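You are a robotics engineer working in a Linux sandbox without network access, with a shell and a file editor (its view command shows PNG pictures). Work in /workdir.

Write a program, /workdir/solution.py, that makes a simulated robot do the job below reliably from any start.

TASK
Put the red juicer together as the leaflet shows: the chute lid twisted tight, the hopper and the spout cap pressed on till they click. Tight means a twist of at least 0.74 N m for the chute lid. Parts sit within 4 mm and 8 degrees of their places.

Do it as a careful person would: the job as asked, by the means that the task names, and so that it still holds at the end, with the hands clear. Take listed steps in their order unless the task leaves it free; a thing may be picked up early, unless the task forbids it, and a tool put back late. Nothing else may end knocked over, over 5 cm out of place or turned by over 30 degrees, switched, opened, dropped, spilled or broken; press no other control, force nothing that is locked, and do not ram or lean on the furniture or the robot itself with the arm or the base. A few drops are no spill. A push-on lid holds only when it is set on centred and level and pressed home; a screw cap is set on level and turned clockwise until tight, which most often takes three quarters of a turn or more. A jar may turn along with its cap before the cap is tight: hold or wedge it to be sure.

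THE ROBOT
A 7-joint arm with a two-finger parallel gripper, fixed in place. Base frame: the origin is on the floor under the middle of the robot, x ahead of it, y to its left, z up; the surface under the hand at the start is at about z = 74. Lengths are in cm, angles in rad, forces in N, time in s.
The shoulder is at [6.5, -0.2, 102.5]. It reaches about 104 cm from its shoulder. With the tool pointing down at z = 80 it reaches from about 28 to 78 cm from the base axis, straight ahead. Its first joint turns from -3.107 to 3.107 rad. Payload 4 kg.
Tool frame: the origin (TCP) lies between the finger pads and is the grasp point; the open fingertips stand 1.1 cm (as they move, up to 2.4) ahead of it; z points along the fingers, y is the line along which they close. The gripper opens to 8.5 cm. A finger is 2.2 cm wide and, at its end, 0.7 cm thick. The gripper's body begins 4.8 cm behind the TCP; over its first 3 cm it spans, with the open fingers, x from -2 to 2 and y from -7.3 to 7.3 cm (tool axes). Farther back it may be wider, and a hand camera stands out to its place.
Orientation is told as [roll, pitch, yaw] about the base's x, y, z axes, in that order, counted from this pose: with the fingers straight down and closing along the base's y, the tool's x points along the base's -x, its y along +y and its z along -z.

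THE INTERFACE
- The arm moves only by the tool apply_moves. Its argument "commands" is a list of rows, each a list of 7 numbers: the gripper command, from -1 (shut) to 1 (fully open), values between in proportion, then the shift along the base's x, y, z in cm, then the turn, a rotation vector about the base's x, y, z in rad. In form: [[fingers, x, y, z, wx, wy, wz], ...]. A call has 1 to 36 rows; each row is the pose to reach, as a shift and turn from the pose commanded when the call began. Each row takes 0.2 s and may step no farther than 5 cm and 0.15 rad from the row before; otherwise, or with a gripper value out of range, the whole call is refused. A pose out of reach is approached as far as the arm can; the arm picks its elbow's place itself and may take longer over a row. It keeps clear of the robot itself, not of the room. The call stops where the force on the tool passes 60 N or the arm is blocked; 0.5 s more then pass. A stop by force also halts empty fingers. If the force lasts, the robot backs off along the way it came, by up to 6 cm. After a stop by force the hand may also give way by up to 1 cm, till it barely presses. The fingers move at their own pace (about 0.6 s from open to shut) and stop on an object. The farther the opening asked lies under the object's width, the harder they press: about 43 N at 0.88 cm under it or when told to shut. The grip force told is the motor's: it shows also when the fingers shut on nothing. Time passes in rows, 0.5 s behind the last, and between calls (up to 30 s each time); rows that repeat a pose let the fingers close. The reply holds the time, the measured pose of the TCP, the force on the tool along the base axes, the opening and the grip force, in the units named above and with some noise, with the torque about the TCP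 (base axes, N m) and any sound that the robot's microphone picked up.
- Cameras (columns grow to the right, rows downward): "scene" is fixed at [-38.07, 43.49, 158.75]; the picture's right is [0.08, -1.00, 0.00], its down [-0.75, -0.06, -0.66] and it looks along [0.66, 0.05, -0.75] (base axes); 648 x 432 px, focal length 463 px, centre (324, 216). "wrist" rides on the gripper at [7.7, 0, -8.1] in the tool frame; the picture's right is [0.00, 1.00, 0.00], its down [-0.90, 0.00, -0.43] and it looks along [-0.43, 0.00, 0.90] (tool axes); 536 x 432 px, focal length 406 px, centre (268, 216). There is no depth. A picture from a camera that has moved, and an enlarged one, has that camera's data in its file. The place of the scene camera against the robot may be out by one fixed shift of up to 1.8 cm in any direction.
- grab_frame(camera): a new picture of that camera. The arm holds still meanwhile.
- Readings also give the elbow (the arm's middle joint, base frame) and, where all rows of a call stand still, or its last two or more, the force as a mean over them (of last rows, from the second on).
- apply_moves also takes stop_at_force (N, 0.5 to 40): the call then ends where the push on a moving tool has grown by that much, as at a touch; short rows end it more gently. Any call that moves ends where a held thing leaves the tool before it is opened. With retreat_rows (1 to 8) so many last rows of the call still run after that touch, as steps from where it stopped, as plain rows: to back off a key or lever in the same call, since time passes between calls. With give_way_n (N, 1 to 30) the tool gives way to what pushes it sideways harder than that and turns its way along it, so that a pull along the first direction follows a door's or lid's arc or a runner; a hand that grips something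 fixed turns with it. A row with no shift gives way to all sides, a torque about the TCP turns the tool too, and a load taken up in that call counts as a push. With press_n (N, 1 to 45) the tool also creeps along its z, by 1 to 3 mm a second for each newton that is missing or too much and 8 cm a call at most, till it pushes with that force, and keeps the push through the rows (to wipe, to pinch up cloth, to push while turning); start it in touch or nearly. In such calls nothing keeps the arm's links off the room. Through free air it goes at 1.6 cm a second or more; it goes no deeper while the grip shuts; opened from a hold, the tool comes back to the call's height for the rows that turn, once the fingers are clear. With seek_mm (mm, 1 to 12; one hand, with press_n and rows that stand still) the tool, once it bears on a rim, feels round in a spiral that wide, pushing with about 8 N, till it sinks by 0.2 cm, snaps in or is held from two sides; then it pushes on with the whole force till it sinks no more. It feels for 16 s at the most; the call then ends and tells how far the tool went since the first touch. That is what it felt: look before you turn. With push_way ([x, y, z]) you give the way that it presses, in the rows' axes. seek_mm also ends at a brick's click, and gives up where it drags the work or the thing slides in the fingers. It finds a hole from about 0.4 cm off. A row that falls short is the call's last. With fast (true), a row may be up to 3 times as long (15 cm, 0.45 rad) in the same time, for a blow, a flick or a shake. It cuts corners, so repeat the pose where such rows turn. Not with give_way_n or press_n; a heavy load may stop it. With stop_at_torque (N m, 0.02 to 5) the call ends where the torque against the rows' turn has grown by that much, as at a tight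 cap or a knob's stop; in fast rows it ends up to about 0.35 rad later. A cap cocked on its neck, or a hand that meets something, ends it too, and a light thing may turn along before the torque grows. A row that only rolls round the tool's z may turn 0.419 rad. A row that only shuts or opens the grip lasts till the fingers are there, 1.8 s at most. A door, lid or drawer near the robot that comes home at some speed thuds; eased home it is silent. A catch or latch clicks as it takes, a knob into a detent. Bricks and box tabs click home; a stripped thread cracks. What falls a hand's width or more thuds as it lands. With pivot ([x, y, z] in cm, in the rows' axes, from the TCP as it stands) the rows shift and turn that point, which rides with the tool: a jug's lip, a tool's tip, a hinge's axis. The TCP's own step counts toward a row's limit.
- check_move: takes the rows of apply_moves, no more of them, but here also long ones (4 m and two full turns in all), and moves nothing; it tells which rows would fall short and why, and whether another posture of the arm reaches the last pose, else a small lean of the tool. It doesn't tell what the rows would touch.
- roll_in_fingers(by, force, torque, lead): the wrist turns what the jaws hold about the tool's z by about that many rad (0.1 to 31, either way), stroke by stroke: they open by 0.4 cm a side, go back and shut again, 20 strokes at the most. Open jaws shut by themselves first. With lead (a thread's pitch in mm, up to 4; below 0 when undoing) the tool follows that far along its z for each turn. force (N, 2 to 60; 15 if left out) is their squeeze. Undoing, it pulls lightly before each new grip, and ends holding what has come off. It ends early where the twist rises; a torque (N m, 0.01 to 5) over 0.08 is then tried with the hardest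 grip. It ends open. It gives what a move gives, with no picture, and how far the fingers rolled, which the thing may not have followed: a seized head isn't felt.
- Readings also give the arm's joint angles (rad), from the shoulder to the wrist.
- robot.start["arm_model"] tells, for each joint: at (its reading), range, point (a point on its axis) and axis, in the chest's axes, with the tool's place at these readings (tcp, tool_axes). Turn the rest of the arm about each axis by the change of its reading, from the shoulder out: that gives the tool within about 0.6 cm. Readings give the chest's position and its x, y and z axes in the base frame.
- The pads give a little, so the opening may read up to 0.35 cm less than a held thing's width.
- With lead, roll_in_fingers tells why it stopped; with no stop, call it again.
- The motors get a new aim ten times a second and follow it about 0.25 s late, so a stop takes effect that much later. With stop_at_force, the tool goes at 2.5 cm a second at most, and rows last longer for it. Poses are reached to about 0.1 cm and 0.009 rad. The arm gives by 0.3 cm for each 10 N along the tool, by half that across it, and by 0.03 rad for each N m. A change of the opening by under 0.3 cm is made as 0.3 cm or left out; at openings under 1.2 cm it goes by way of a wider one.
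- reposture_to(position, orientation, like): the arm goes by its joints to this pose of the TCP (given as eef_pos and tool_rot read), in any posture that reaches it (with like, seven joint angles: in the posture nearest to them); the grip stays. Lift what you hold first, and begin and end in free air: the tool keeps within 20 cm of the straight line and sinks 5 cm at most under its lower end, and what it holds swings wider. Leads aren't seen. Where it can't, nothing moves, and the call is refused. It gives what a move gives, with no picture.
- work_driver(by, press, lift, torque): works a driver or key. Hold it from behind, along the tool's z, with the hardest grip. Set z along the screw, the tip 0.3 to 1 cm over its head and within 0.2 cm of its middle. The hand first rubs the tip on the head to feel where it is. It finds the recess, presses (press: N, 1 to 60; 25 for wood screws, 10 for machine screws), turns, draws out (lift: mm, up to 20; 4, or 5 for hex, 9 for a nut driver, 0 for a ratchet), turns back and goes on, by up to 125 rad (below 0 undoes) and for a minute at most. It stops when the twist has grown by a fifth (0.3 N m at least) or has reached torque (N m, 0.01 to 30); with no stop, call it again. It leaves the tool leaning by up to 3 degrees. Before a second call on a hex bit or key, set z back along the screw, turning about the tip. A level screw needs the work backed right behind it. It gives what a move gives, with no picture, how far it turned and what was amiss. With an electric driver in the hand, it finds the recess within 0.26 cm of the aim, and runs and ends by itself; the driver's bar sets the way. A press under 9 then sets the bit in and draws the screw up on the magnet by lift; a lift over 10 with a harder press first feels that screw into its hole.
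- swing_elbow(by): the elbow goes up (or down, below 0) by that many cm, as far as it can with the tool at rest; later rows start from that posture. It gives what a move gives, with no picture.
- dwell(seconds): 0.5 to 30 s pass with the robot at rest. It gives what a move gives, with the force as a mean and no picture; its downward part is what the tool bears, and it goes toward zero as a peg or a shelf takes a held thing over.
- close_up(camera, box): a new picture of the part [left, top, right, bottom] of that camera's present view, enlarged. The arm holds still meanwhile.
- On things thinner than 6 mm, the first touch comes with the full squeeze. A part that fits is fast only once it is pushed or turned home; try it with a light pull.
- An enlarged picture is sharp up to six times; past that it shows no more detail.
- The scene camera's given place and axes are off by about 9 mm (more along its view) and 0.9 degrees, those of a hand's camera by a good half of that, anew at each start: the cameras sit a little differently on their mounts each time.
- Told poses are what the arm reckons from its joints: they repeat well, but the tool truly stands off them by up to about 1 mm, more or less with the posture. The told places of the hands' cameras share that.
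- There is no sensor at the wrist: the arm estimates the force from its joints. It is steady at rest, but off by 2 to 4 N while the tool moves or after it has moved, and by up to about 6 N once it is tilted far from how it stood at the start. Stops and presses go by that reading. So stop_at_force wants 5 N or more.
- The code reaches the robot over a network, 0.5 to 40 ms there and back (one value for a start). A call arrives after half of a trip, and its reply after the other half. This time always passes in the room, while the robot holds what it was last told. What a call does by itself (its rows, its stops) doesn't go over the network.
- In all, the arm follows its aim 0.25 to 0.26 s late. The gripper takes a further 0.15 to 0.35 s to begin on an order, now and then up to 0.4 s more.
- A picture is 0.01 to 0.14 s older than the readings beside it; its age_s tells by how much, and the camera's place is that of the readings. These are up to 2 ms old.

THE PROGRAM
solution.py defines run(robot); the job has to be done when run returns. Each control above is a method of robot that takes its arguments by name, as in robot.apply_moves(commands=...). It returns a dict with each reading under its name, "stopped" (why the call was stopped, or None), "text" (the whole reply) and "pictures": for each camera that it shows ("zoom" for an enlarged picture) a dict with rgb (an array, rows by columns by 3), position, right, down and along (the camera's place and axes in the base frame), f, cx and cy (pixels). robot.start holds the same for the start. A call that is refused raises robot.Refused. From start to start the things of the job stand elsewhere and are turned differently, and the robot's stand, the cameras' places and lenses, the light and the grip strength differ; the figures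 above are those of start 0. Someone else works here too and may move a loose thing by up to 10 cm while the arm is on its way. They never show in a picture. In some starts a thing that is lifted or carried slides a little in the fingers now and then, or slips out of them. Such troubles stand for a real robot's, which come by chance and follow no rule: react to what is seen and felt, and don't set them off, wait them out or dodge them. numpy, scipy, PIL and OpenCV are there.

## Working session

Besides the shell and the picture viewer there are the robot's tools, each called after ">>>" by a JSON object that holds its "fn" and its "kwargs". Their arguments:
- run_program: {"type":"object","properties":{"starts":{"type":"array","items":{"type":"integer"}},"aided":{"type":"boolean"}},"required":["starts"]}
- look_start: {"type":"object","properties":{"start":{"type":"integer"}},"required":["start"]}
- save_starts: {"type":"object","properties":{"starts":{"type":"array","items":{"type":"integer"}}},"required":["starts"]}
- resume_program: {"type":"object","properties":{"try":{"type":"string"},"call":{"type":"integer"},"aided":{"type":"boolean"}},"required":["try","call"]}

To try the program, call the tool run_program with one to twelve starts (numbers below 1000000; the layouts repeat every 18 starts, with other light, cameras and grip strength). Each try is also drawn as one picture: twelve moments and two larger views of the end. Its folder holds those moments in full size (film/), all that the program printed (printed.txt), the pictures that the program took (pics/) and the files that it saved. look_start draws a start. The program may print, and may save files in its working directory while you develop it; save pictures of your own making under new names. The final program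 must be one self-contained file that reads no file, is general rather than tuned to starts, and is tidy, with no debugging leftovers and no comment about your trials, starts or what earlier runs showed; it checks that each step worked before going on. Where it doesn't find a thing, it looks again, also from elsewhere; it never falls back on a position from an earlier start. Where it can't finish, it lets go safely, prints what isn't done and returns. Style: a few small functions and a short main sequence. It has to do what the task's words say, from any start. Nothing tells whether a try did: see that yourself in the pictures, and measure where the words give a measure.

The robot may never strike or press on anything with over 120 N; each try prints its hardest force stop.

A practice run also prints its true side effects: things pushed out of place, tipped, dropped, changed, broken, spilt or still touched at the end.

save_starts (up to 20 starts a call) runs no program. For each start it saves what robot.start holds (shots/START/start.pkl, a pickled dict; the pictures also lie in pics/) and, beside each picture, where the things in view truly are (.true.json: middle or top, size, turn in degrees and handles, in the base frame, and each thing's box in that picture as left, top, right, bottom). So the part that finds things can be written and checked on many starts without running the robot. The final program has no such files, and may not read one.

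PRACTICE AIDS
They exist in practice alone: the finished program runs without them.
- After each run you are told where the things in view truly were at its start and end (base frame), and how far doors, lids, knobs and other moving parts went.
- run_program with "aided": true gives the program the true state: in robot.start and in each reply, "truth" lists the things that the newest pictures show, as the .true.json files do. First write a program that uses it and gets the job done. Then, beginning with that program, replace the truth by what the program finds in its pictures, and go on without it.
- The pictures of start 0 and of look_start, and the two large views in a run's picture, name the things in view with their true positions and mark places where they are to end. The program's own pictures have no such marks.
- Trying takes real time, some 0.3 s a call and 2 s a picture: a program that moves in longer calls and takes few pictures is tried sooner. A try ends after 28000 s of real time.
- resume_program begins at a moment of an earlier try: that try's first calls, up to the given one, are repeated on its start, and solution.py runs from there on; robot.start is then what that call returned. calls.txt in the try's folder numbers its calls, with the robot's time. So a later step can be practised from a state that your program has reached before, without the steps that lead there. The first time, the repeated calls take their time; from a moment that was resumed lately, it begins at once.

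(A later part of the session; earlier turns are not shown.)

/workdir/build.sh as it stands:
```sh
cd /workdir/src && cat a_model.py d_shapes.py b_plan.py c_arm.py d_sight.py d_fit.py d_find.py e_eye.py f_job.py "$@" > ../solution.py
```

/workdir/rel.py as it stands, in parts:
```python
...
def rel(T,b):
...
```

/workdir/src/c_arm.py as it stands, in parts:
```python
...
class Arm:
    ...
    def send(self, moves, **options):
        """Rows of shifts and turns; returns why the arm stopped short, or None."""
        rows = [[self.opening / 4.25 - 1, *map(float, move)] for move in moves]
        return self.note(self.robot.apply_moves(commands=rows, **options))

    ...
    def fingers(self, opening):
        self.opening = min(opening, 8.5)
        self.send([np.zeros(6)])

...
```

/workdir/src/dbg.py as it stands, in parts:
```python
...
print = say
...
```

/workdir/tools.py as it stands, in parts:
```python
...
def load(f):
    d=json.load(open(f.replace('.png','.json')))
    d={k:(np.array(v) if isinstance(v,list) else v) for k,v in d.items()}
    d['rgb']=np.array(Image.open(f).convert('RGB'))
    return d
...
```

>>> {"fn": "run_program", "kwargs": {"starts": [36,39], "aided": true}}

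```text
start 36: the program ran to its end; ended at 581 s after 383 calls; force stops 0; side effects: none; picture: runs/022_start36/film.png
truly, at the start (base frame, cm): motor base middle [26.0, 39.8, 82.2], turned -45.0 degrees; juice beaker middle [33.7, 56.2, 78.8], turned 15.0 degrees; pulp beaker middle [41.1, 43.9, 78.8], turned 143.0 degrees; froth sieve middle [66.6, 34.0, 75.5], turned 1.0 degrees; shaft seal middle [51.3, 39.3, 74.7], turned 144.0 degrees; juicing bowl middle [-1.1, 67.0, 77.6], turned 46.0 degrees; wiper cage middle [6.6, 54.3, 76.5], turned -40.0 degrees; cone strainer middle [19.6, 67.2, 76.8], turned -54.0 degrees; screw auger middle [52.7, 50.5, 78.4], turned 134.0 degrees; food pusher middle [45.8, 10.6, 79.6], turned -17.0 degrees; spout cap middle [12.7, 38.8, 75.0], turned -153.0 degrees; chute lid middle [59.2, 20.0, 79.6], turned -125.0 degrees; feed hopper middle [39.1, 19.0, 76.2], turned 48.0 degrees
truly, at the end (base frame, cm): motor base middle [26.0, 39.8, 82.2], turned -45.0 degrees; juice beaker middle [17.6, 48.0, 79.4], turned 14.0 degrees; pulp beaker middle [34.2, 31.4, 79.4], turned 142.0 degrees; froth sieve middle [17.6, 48.0, 84.1], turned 24.0 degrees; juicing bowl middle [25.9, 39.6, 90.1], turned -44.0 degrees; food pusher middle [26.0, 39.8, 102.7], turned -15.0 degrees; spout cap middle [18.6, 47.0, 90.6], turned 151.0 degrees; chute lid middle [26.0, 39.8, 98.1], turned 147.0 degrees; feed hopper middle [26.0, 39.8, 104.7], turned 50.0 degrees
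truly, parts that move: green tray right inner wall turns from 90 (shut) to 0 (open) degrees: -0 at the start, -0 to -0 on the way, -0 at the end; green tray right wall top turns from 90 (shut) to 0 (open) degrees: -0 at the start, -0 to -0 on the way, -0 at the end; green tray right outer wall turns from 90 (shut) to 0 (open) degrees: 0 at the start, 0 to 0 on the way, 0 at the end; green tray right front ear turns from 90 (shut) to 0 (open) degrees: -0 at the start, -0 to -0 on the way, -0 at the end
Trying again: the arm was stopped: stopped in row 1: the held thing left the tool; the commanded pose is now the measured one.
Trying again: the arm was stopped: stopped in row 3: the held thing left the tool; the commanded pose is now the measured one.
The juicer is put together.

start 39: the program ran to its end; ended at 448 s after 306 calls; force stops 0; side effects: none; picture: runs/022_start39/film.png
truly, at the start (base frame, cm): motor base middle [26.0, 46.9, 82.2], turned -45.0 degrees; juice beaker middle [29.1, 68.6, 78.8], turned -54.0 degrees; pulp beaker middle [46.1, 48.7, 78.8], turned 178.0 degrees; froth sieve middle [36.4, 57.4, 75.5], turned 78.0 degrees; shaft seal middle [48.9, 10.3, 74.7], turned -76.0 degrees; juicing bowl middle [1.3, 76.2, 77.6], turned 45.0 degrees; wiper cage middle [6.2, 61.0, 76.5], turned -45.0 degrees; cone strainer middle [14.9, 70.6, 76.8], turned -32.0 degrees; screw auger middle [60.7, 40.8, 78.4], turned 139.0 degrees; food pusher middle [45.4, 17.8, 79.6], turned -6.0 degrees; spout cap middle [11.9, 46.7, 75.0], turned -30.0 degrees; chute lid middle [55.7, 24.4, 79.6], turned 47.0 degrees; feed hopper middle [39.2, 27.6, 76.2], turned 49.0 degrees
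truly, at the end (base frame, cm): motor base middle [26.0, 46.9, 82.2], turned -45.0 degrees; juice beaker middle [17.6, 55.3, 79.4], turned -121.0 degrees; pulp beaker middle [34.4, 38.6, 79.4], turned 172.0 degrees; froth sieve middle [17.6, 55.3, 84.1], turned 102.0 degrees; juicing bowl middle [25.7, 46.6, 90.1], turned -44.0 degrees; food pusher middle [25.9, 46.9, 102.7], turned -11.0 degrees; spout cap middle [18.4, 54.0, 90.6], turned -85.0 degrees; chute lid middle [25.9, 46.8, 98.1], turned -48.0 degrees; feed hopper middle [25.9, 46.8, 104.7], turned 42.0 degrees
truly, parts that move: green tray right inner wall turns from 90 (shut) to 0 (open) degrees: -0 at the start, -0 to -0 on the way, -0 at the end; green tray right wall top turns from 90 (shut) to 0 (open) degrees: -0 at the start, -0 to -0 on the way, -0 at the end; green tray right outer wall turns from 90 (shut) to 0 (open) degrees: 0 at the start, 0 to 0 on the way, 0 at the end; green tray right front ear turns from 90 (shut) to 0 (open) degrees: -0 at the start, -0 to -0 on the way, -0 at the end
The juicer is put together.
```

```bash
cd /workdir && grep -v "^ #" runs/022_start36/log.txt | cut -c1-110 | awk '{printf "%s |", $0} /=====/{print ""}' | sed 's/  */ /g; s/ tilt 0//g; s/ yaw 0//g; s/fit motor base/B/g' | cut -c1-1500; cat rel.py
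```

```text
 juicer miss [0.61 0.28 0.05] yaw 1 | B 0.67 miss [0.61 0.24 0.22] yaw 1 | B 0.57 miss [-0.55 0.3 0.01] yaw 1 | B 0.60 miss [0.42 0.21 0.09] yaw 1 | B 0.61 miss [-0.11 -0.64 0.05] yaw 1 | B 0.66 miss [0.63 0.24 0.18] yaw 1 | calibrated 0.50 [0.04 0.16 0.17] | juicer miss [-0.11 -0.03 0.05] | part juice beaker 0.46 miss [-0.16 -0.13 -0.05] | part pulp beaker 0.59 miss [-0.11 -0.07 -0.05] | part froth sieve 0.52 miss [-0.07 -0.08 0.05] | part shaft seal 0.64 miss [-0.12 -0.03 0. ] | part juicing bowl 0.53 miss [ 0.05 -0.1 0. ] | part spout cap 0.51 miss [-0.11 -0.05 0.05] | part wiper cage 0.58 miss [-0.06 -0.05 0. ] yaw -180 | part cone strainer 0.50 miss [-0.08 -0.09 0. ] | part screw auger 0.67 miss [-0.09 -0.07 0. ] | part chute lid 0.62 miss [-0.14 -0.02 0. ] | part feed hopper 0.68 miss [-0.13 0.03 0. ] | part food pusher 0.44 miss [-0.08 -0.01 0. ] |===== juice beaker t 49.0 cpu 38 |
 fit juice beaker 0.57 miss [-0.09 -0.07 -0. ] | fit juice beaker 0.60 miss [-0.04 -0.05 -0. ] | fit juice beaker 0.68 miss [-0.07 -0.03 0.08] | fit juice beaker 0.74 miss [ 0.01 -0.03 -0. ] | B 0.54 miss [ 0.06 -0.13 0.06] | lowered juice beaker [ 0.02 -0. 0.01] | fit juice beaker 0.62 miss [ 0.01 -0.01 -0.02] | B 0.49 miss [-0. -0.14 0.08] yaw -0 |===== pulp beaker t 101.8 cpu 40 |
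 fit pulp beaker 0.72 miss [-0.07 -0.08 -0.05] | fit pulp beaker 0.72 miss [-0.07 -0.15 -0.08] | fit pulp beaker 0.54 miss [-0.03 -0.05 0.02] | fit pulp beaker 0.63 miss [-0.02 -0.12 -0. ] | B 0.47 miss [-0.25 -0.01 0.05] | lowered pulp beaker [-0.04 0.01 0.01] | fit pulp beaker 0.73 miss [-0.02 -0.03 -0.1 ] | B 0.49 miss [-0.18 0.04 0.02] yaw -0 |===== froth sieve t 127.8 cpu 43 |
 fit froth sieve 0.71 miss [-0.04 -0.06 0.09] | fit froth sieve 0.73 miss [-0.03 -0.01 0.09] | fit froth sieve 0.68 miss [-0.04 0.06 0.13] | fit froth sieve 0.63 miss [-0.02 0.08 0.01] tilt 4 | B 0.41 miss [-0. -0.12 0.05] yaw -0 | lowered froth sieve [0.05 0.03 0.22] | fit froth sieve 0.70 miss [ 0.02 -0.03 -0.03] | B 0.44 miss [-0.03 -0.1 0.07] yaw -0 |===== shaft seal t 152.4 cpu 45 |
 fit shaft seal 0.64 miss [-0.06 -0.06 0. ] | fit shaft seal 0.56 miss [ 0.01 -0.06 -0.02] |Trying again: the arm was stopped: stopped in row 1: the held thing left the tool; the commanded pose is now t | juicer miss [-0.11 -0.04 0.05] | part shaft seal 0.67 miss [-0.15 -0.09 0. ] | part juicing bowl 0.54 miss [ 0.05 -0.09 0. ] | part spout cap 0.50 miss [-0.07 -0.04 0.05] | part wiper cage 0.59 miss [-0.03 -0.05 0. ] yaw 180 | part cone strainer 0.49 miss [-0.05 -0.08 0. ] | part screw auger 0.68 miss [-0.07 -0.07 0. ] | part chute lid 0.65 miss [-0.14 -0.02 0. ] | part feed hopper 0.67 miss [-0.12 0.05 0. ] | part food pusher 0.45 miss [-0.08 0.01 0. ] | fit shaft seal 0.61 miss [-0.06 -0.1 0. ] | fit shaft seal 0.58 miss [-0.02 -0.11 0.02] |Trying again: the arm was stopped: stopped in row 3: the held thing left the tool; the commanded pose is now t | juicer miss [-0.16 -0.06 0.05] | part shaft seal 0.67 miss [-0.17 -0.06 0. ] | part juicing bowl 0.57 miss [ 0.03 -0.07 0. ] | part spout cap 0.51 miss [-0.11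 -0.04 0.05] | part wiper cage 0.60 miss [-0.08 -0.04 0. ] yaw -180 | part cone strainer 0.50 miss [-0.09 -0.08 0. ] | part screw auger 0.67 miss [-0.09 -0.06 0. ] | part chute lid 0.64 miss [-0.14 -0.05 0. ] | part feed hopper 0.68 miss [-0.12 -0.03 0. ] | part food pusher 0.43 miss [-0.08 -0.06 0. ] | fit shaft seal 0.63 miss [-0.06 -0.07 -0. ] | fit shaft seal 0.57 miss [-0.05 -0.09 0. ] | fit shaft seal 0.62 miss [-0.06 -0.08 -0.11] tilt 1 | fit shaft seal 0.60 miss 
 fit juicing bowl 0.66 miss [ 0.06 -0.05 0.06] | fit juicing bowl 0.63 miss [ 0.09 -0.01 0.08] | fit juicing bowl 0.61 miss [-0.02 0.01 0.12] yaw -0 | fit juicing bowl 0.53 miss [-0.07 0. -0.18] tilt 1 | B 0.25 miss [-0.12 -0.05 0.05] yaw -0 | lowered juicing bowl [-0.02 0.06 -0.12] | fit juicing bowl 0.61 miss [-0.11 -0.07 0. ] yaw -1 | B 0.28 miss [-0.17 -0.1 0.04] |===== spout cap t 325.6 cpu 105 |
 fit spout cap 0.56 miss [0.04 0.03 0.05] | fit spout cap 0.62 miss [0.02 0.05 0.05] | fit spout cap 0.48 miss [ 0.02 -0.05 -0.03] | fit spout cap 0.63 miss [-0.02 0.07 0.06] | B 0.46 miss [-0.01 -0.11 0.05] yaw 1 | fit spout cap 0.53 miss [-0.06 -0.04 0.13] | B 0.44 miss [-0.02 -0.12 0.12] yaw 1 |===== wiper cage t 365.1 cpu 109 |
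 fit wiper cage 0.77 miss [ 0.02 -0.03 0.04] yaw -180 | fit wiper cage 0.76 miss [ 0.05 -0.03 0.02] yaw -180 | fit wiper cage 0.65 miss [ 0.06 -0. 0.05] yaw 180 | fit wiper cage 0.62 miss [ 0.02 -0.07 -0.04] yaw -180 | B 0.42 miss [-0.02 -0.14 0.14] | lowered wiper cage [0.13 0.01 2.15] | fit wiper cage 0.68 miss [-0.03 -0.1 0.08] | B 0.41 miss [-0.05 -0.16 0.09] |===== cone strainer t 394.0 cpu 113 |
 fit cone strainer 0.66 miss [-0.02 -0.04 0.05] | fit cone strainer 0.68 miss [-0. -0.01 0.07] | fit cone strainer 0.63 miss [-0.01 0. 0.1 ] tilt 1 | fit cone strainer 0.56 miss [ 0.02 -0.03 0.01] tilt 1 | B 0.38 miss [-0.08 -0.06 0.07] | lowered cone strainer [-0.05 0.01 1.35] | fit cone strainer 0.61 miss [-0.11 -0.01 0.06] | B 0.39 miss [-0.12 -0.07 0.03] yaw -0 |===== screw auger t 416.5 cpu 117 |
 fit screw auger 0.77 miss [ 0.01 -0.08 0.01] | fit screw auger 0.80 miss [ 0.04 -0.07 0.05] | fit screw auger 0.77 miss [ 0.05 -0.04 0.11] | fit screw auger 0.61 miss [0.02 0.01 0.07] | B 0.37 miss [-0.04 -0.14 0.17] | lowered screw auger [ 0.02 0. -0.04] | fit screw auger 0.51 miss [-0.08 -0.06 0.03] | B 0.44 miss [-0.05 -0.19 0.14] |===== chute lid t 445.5 cpu 121 |
 fit chute lid 0.69 miss [-0.09 -0.07 -0.02] | fit chute lid 0.72 miss [-0.06 -0.04 0.01] | fit chute lid 0.73 miss [-0. -0.07 0.08] | fit chute lid 0.66 miss [ 0.02 -0.06 0.05] | B 0.47 miss [-0.19 -0.11 -0.05] | lowered chute lid [ 0. -0.01 -0.03] | fit chute lid 0.66 miss [-0.06 -0.1 -0.02] | B 0.46 miss [-0.21 -0.15 -0. ] | fit chute lid 0.71 miss [-0.03 -0.08 -0.04] | fit chute lid 0.69 miss [-0.05 -0.06 -0.01] | fit chute lid 0.66 miss [-0.12 -0.12 -0.09] | B 0.41 miss [-0.13 -0.09 0.03] |===== feed hopper t 507.3 cpu 127 |
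 fit feed hopper 0.73 miss [-0.04 -0.03 -0.02] | fit feed hopper 0.59 miss [ 0.01 -0.02 0.02] | fit feed hopper 0.54 miss [-0.03 -0.02 0.01] | fit feed hopper 0.52 miss [ 0. -0.13 -0.05] | B 0.40 miss [-0.08 -0.12 -0.07] yaw 1 | lowered feed hopper [ 0.04 -0.03 -0.3 ] | fit feed hopper 0.78 miss [-0.02 -0.09 0.04] | B 0.46 miss [-0.07 -0.12 0.01] yaw 1 | fit feed hopper 0.71 miss [ 0.02 -0.08 0.06] | B 0.46 miss [-0.11 -0.16 0.05] |===== food pusher t 547.1 cpu 135 |
 fit food pusher 0.53 miss [-0.02 -0.03 0.01] | fit food pusher 0.62 miss [ 0.02 -0.01 -0.01] | fit food pusher 0.59 miss [ 0.03 -0.04 0.05] | fit food pusher 0.63 miss [-0.02 -0.06 0.09] | B 0.41 miss [-0.12 -0.11 0.05] | lowered food pusher [ 0.02 0.08 -0.46] | fit food pusher 0.58 miss [0.09 0.08 0.34] | B 0.40 miss [-0.15 -0.11 0.04] |The juicer is put together. |END t 581.3 cpu 141 |
import pickle, sys, numpy as np
H={'juice beaker':(-11.8,74.6),'pulp beaker':(11.8,74.6),'froth sieve':(-11.8,82.5),'shaft seal':(0,86.5),'juicing bowl':(0,86.5),'spout cap':(-10.4,89.5),'wiper cage':(0,87.6),'cone strainer':(0,87.6),'screw auger':(0,88),'chute lid':(0,92.5),'feed hopper':(0,102.5),'food pusher':(0,97.1)}
def rel(T,b):
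    out={}
    a=np.radians(b['yaw']); R=np.array([[np.cos(a),np.sin(a)],[-np.sin(a),np.cos(a)]])
    for n,(x,z) in H.items():
        if n not in T: continue
        t=T[n]; c=np.array(t['centre'][:2],float)
        if n=='juicing bowl': y=np.radians(t['yaw']); c+=0.25*np.array([-np.sin(y),np.cos(y)])
        d=R@(c-b['centre'][:2])-(x,0); dz=t['centre'][2]-t['size'][2]/2-z
        if np.hypot(*d)<2.5: out[n]='%s %.1f,%.1f,%.1f t%d'%(n.split()[0][0]+n.split()[1][:3],d[0],d[1],dz,t['tilt'])+(' y%d'%((t['yaw']-b['yaw']+90)%180-90) if n in('juicing bowl','wiper cage') else '')
    return out
if __name__=='__main__':
  for r in sys.argv[1:]:
    L=pickle.load(open(r+'/log.pkl','rb')); b=None; print(r)
    for e in L:
        b=e['truth'].get('motor base',b)
        if e['tag']=='placed' and e['name'] in ('cone strainer','screw auger','food pusher'): print('  ',e['name'][:4],' | '.join(v for k,v in rel(e['truth'],b).items() if e['name']=='food pusher' or k in('shaft seal','juicing bowl','wiper cage','cone strainer','screw auger')))
```

View /workdir/runs/022_start36/film.png

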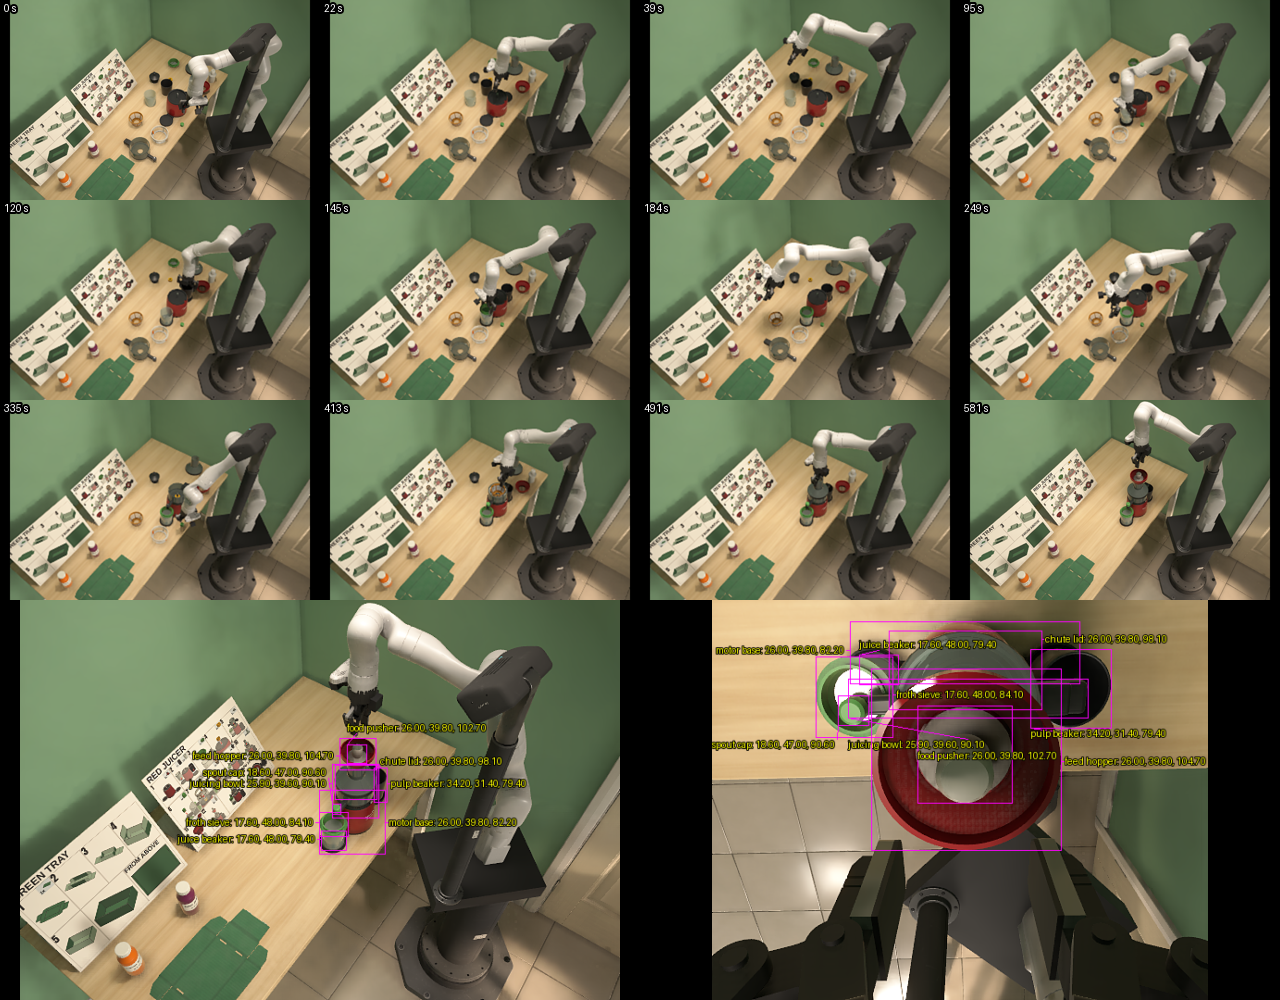

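```bash
cd /workdir && awk '/===== shaft seal/,/===== juicing bowl/' runs/022_start36/log.txt | grep -v "   part\|juicer" | grep -B5 -A2 "left the tool.*\]$" | cut -c1-250; echo; awk '/===== shaft seal/,/===== juicing bowl/' runs/022_start36/log.txt | tail -20 | cut -c1-200; for r in runs/02[012]_*; do awk '/===== shaft seal/,/===== juicing bowl/' $r/log.txt | grep -o " w [23]\.[0-9]* [0-9.]*" | head -2 | tr '\n' ' '; echo -n "|"; done
```

```text
 #94 apply 3 [51.29, 39.2, 78.43] [0.007, 0.0, -2.398] F [0.3, 3.6, -1.2] T [-0.45, 0.19, -0.16] w 5.04 0.0 q 0.7 0.9 0.0 1.2 -0.0 1.0 0.1 
 #95 picture 30 set_in grasp locate look
   fit shaft seal 0.56 miss [ 0.01 -0.06 -0.02] yaw 0 tilt 0
 #96 apply 4 8 [51.22, 39.28, 76.47] [-0.002, 0.0, -2.405] F [0.5, 1.5, -0.8] T [-0.09, 0.31, -0.06] w 5.04 0.0 q 0.7 1.0 0.0 1.2 -0.0 0.9 0.1 
 #97 apply 1 [51.22, 39.24, 76.48] [-0.002, 0.0, -2.405] F [-0.4, 2.0, -2.0] T [-0.2, 0.21, -0.04] w 3.23 0.2 q 0.7 1.0 0.0 1.2 -0.0 0.9 0.1 ['mean force: [-0.32, 1.81, -1.89]']
 #98 apply 3 [51.21, 39.25, 77.11] [-0.002, 0.002, -2.405] F [0.1, 3.9, -2.9] T [-0.49, 0.24, -0.12] w 3.04 4.0 q 0.7 1.0 0.0 1.2 -0.0 0.9 0.1 ['stopped in row 1: the held thing left the tool; the commanded pose is now the measured one']
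Trying again: the arm was stopped: stopped in row 1: the held thing left the tool; the commanded pose is now the measured one.
 #99 apply 1 [51.22, 39.24, 78.98] [-0.002, 0.0, -2.405] F [0.3, 3.0, -2.0] T [-0.41, 0.38, -0.07] w 3.04 3.1 q 0.7 0.9 0.0 1.2 -0.0 1.0 0.1 
--
 #131 apply 3 [51.22, 39.33, 78.4] [0.0, 0.005, -2.401] F [-0.5, 1.7, -0.4] T [-0.31, 0.03, 0.04] w 5.04 0.1 q 0.8 0.9 0.1 1.2 -0.1 1.0 0.1 
 #132 picture 38 set_in grasp locate look
   fit shaft seal 0.58 miss [-0.02 -0.11  0.02] yaw 0 tilt 0
 #133 apply 4 8 [51.26, 39.27, 76.44] [0.0, 0.005, -2.393] F [0.6, 2.5, -0.7] T [-0.4, 0.22, -0.07] w 5.04 0.1 q 0.8 1.0 0.1 1.3 -0.1 0.9 0.1 
 #134 apply 1 [51.26, 39.27, 76.53] [0.002, 0.007, -2.393] F [-0.6, 1.3, 1.6] T [-0.3, 0.11, -0.1] w 2.97 11.4 q 0.8 1.0 0.1 1.3 -0.1 0.9 0.1 ['mean force: [0.01, 1.99, 0.06]']
 #135 apply 3 [51.31, 39.26, 78.45] [0.0, 0.0, -2.393] F [-0.9, 4.2, -1.6] T [-0.69, 0.18, -0.07] w 2.99 0.7 q 0.8 0.9 0.1 1.2 -0.1 1.0 0.1 ['stopped in row 3: the held thing left the tool; the commanded pose is now the measured one']
Trying again: the arm was stopped: stopped in row 3: the held thing left the tool; the commanded pose is now the measured one.
 #136 apply 1 [51.2, 39.29, 78.96] [0.0, 0.0, -2.393] F [0.0, 2.1, -1.0] T [-0.3, 0.29, -0.08] w 2.88 0.1 q 0.8 0.9 0.1 1.2 -0.1 1.0 0.1 

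 #164 picture 46 set_in grasp locate look
   fit shaft seal 0.57 miss [-0.05 -0.09  0.  ] yaw 0 tilt 0
 #165 apply 4 8 [51.31, 39.34, 76.39] [0.0, -0.002, -2.4] F [1.5, 0.9, -0.4] T [-0.14, 0.32, -0.06] w 4.99 0.1 q 0.8 1.0 0.1 1.2 -0.1 0.9 0.1 
 #166 apply 1 [51.35, 39.32, 76.44] [0.0, 0.0, -2.4] F [1.7, 0.7, -0.9] T [-0.13, 0.36, -0.07] w 2.99 2.2 q 0.8 1.0 0.1 1.2 -0.1 0.9 0.1 ['mean force: [1.63, 0.78, -0.59]']
 #167 apply 3 [51.36, 39.35, 78.48] [0.0, 0.0, -2.4] F [-0.6, 2.5, -0.2] T [-0.25, 0.03, -0.22] w 2.99 2.6 q 0.8 0.9 0.1 1.2 -0.1 1.0 0.1 
 #168 picture 47 fit set_in grip look
   fit shaft seal 0.62 miss [-0.06 -0.08 -0.11] yaw 0 tilt 1
 #169 apply 11 [25.87, 39.75, 94.58] [-0.002, -0.002, -2.353] F [0.7, 1.9, 0.5] T [-0.2, 0.16, -0.07] w 2.99 1.6 q 1.2 0.4 0.1 1.7 -0.1 1.1 -0.3 
 #170 picture 48 fit set_in grip look
   fit shaft seal 0.60 miss [-0.04 -0.05 -0.05] yaw 0 tilt 1
   fit motor base 0.50 miss [-0.1  -0.07  0.08] yaw 0 tilt 0
 #171 apply 13 6 [25.88, 39.74, 89.57] [-0.002, -0.005, -2.353] F [1.8, 2.6, 1.6] T [-0.28, 0.33, -0.03] w 3.04 2.9 q 1.2 0.5 0.1 1.7 -0.1 0.9 -0.3 
 #172 apply 12 5 [25.86, 39.74, 88.92] [0.0, 0.0, -2.348] F [1.1, 1.3, 2.1] T [-0.22, 0.09, 0.03] w 3.04 3.2 q 1.2 0.5 0.1 1.8 -0.1 0.9 -0.3 ["stopped in row 8: the force on the tool changed by as muc
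   lowered shaft seal [ 0.02 -0.   -0.06]
 #173 apply 1 [25.79, 39.76, 88.9] [0.0, 0.0, -2.348] F [0.0, 2.3, 0.9] T [-0.34, 0.19, 0.0] w 4.25 0.1 q 1.2 0.5 0.1 1.8 -0.1 0.9 -0.3 ['mean force: [0.48, 1.88, 1.32]']
 #174 apply 6 [25.76, 39.71, 97.55] [0.0, 0.0, -2.348] F [0.2, 3.2, -0.5] T [-0.5, 0.12, -0.14] w 4.25 0.1 q 1.2 0.4 0.1 1.6 -0.0 1.1 -0.3 
 #175 picture 49 set_in verify locate look
   fit shaft seal 0.52 miss [-0.02 -0.02  0.03] yaw 0 tilt 0
   fit motor base 0.52 miss [-0.11 -0.1   0.04] yaw 0 tilt 0
===== juicing bowl t 300.0 cpu 101
|||||||||||| w 3.05 4.4  w 3.05 4.5 | w 3.07 6.1  w 3.07 5.4 | w 3.0 1.7  w 3.0 2.7 | w 3.09 5.2  w 3.09 5.5 | w 3.08 4.2  w 3.08 3.7 | w 3.08 4.2  w 3.08 3.6 | w 3.08 3.7  w 3.08 3.4 | w 3.07 5.0  w 3.07 5.7 | w 3.08 5.3  w 3.08 5.8 | w 3.04 8.2  w 3.04 8.0 | w 3.09 7.1  w 3.09 6.9 | w 3.07 3.6  w 3.07 2.6 | w 3.23 0.2  w 3.04 4.0 | w 3.08 5.6  w 3.08 5.4 |awk: fatal: cannot open file `runs/020_start0/log.txt' for reading: No such file or directory
awk: fatal: cannot open file `runs/020_start1/log.txt' for reading: No such file or directory
awk: fatal: cannot open file `runs/020_start10/log.txt' for reading: No such file or directory
awk: fatal: cannot open file `runs/020_start13/log.txt' for reading: No such file or directory
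awk: fatal: cannot open file `runs/020_start15/log.txt' for reading: No such file or directory
awk: fatal: cannot open file `runs/020_start24/log.txt' for reading: No such file or directory
awk: fatal: cannot open file `runs/020_start3/log.txt' for reading: No such file or directory
awk: fatal: cannot open file `runs/020_start4/log.txt' for reading: No such file or directory
awk: fatal: cannot open file `runs/020_start5/log.txt' for reading: No such file or directory
awk: fatal: cannot open file `runs/020_start7/log.txt' for reading: No such file or directory
awk: fatal: cannot open file `runs/020_start8/log.txt' for reading: No such file or directory
awk: fatal: cannot open file `runs/020_start9/log.txt' for reading: No such file or directory
```

```bash
cd /workdir && for r in runs/0[01]*; do echo "$r: $(grep -h -i 'shaft seal' $r/solution.py | grep -i 'grasp\|squeeze\|dict\|Part' | head -1 | cut -c1-170)"; done | tail -22; for r in runs/01[0-9]*; do echo -n "$r: "; awk '/===== shaft seal/,/===== juicing bowl/' $r/printed.txt | grep -o " w [0-3]\.[0-9]* [0-9.]*" | head -4 | tr '\n' ' '; echo; done
```

```text
runs/002_start0: 
runs/003_start0: 
runs/004_start0: 
runs/005_start0: 
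runs/006_start2: 
runs/007_start0: 
runs/009_start1: 
runs/010_start0:     "shaft seal": Part(1.6, 1.4, Grasp(0, 0.25, 1.1, 3.2, 5.0)),
runs/011_start0:     "shaft seal": Part(1.6, 1.4, Grasp(0, 0.25, 1.1, 3.2, 5.0)),
runs/012_start0:     "shaft seal": Part(1.6, 1.4, Grasp(0, 0.25, 1.1, 3.2, 5.0)),
runs/013_start0:     "shaft seal": Part(1.6, 1.4, Grasp(0, 0.25, 1.1, 3.2, 5.0)),
runs/014_start0:     "shaft seal": Part(1.6, 1.4, Grasp(0, 0.25, 1.1, 3.2, 5.0)),
runs/015_start0:     "shaft seal": Part(1.6, 1.4, Grasp(0, 0.25, 1.1, 3.2, 5.0)),
runs/016_start0:     "shaft seal": Part(1.6, 1.4, Grasp(0, 0.25, 1.1, 3.2, 5.0)),
runs/017_start0:     "shaft seal": Part(1.6, 1.4, Grasp(0, 0.25, 1.1, 3.2, 5.0)),
runs/018_start0:     "shaft seal": Part(1.6, 1.4, Grasp(0, 0.25, 1.1, 3.2, 5.0)),
runs/019_start0:     "shaft seal": Step(BASE, (0, 0, 12.5), Grasp(1.4, 1.15, 3.05, 2.0, squeeze=2.9)),
runs/019_start2:     "shaft seal": Step(BASE, (0, 0, 12.5), Grasp(1.4, 1.15, 3.05, 2.0, squeeze=2.9)),
runs/019_start6:     "shaft seal": Step(BASE, (0, 0, 12.5), Grasp(1.4, 1.15, 3.05, 2.0, squeeze=2.9)),
runs/010_start0:  w 2.55 42.8  w 2.55 42.7  w 2.55 42.8  w 3.0 42.8 
runs/011_start0: 
runs/012_start0: 
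runs/013_start0: 
runs/014_start0: 
runs/015_start0: 
runs/016_start0: 
runs/017_start0: 
runs/018_start0: 
runs/019_start0: 
runs/019_start2:  w 3.08 4.3  w 3.08 4.5  w 3.08 3.5  w 3.08 3.7 
runs/019_start6:  w 3.07 4.6  w 3.07 5.5  w 3.07 5.6  w 3.07 5.1 
```

```bash
cd /workdir && sed -i 's/Grasp(1.4, 1.15, 3.05, 2.0, squeeze=2.9)/Grasp(1.4, 1.15, 3.0, 2.0, squeeze=2.68)/' src/a_model.py && python - <<'E'
s=open('src/c_arm.py').read()
s=s.replace('''        self.opening = min(opening, 8.5)
        self.send([np.zeros(6)])''','''        self.opening = min(opening, 8.5)
        self.send([np.zeros(6)] * 3)''')
open('src/c_arm.py','w').write(s)
E
sh build.sh dbg.py
cat > rep.py <<'E'
"""Per run: least supports, worst misses, final errors."""
import pickle, sys, re, numpy as np
from rel import rel
for r in sys.argv[1:]:
    txt=open(r+'/log.txt').read(); L=pickle.load(open(r+'/log.pkl','rb')); b=None; last={}
    for e in L:
        b=e['truth'].get('motor base',b)
        if 'verify' in e['tag']:
            for n,v in rel(e['truth'],b).items(): last[n]=v
    bad=[v for v in last.values() if (lambda q: np.linalg.norm(q[:3])>.3 or q[3]>2 or (len(q)>4 and abs(q[4])>4))([float(x) for x in re.findall(r'-?\d+\.?\d*',v)])]
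    F=re.findall(r'fit (\w+ \w+) (-?[\d.]+)',txt); P=re.findall(r'part (\w+ \w+) (\S+)',txt)
    lo=sorted((float(s),n) for n,s in F if n!='motor base')[:2]; lb=min(float(s) for n,s in F if n=='motor base'); lp=min((s if s!='MISSING' else '0',n) for n,s in P)
    print(r[5:],'cal',re.findall(r'calibrated (\S+)',txt),'part',lp,'fit',lo,'base',lb,'| n',len(last),bad,re.findall(r'END t (\d+)',txt))
E
python rep.py runs/022*
```

```text
022_start36 cal ['0.50'] part ('0.43', 'food pusher') fit [(0.48, 'spout cap'), (0.51, 'screw auger')] base 0.25 | n 12 [] ['581']
022_start39 cal ['0.57'] part ('0.42', 'food pusher') fit [(0.52, 'juice beaker'), (0.52, 'pulp beaker')] base 0.25 | n 12 ['scap 0.0,-0.4,0.0 t0'] ['448']
```

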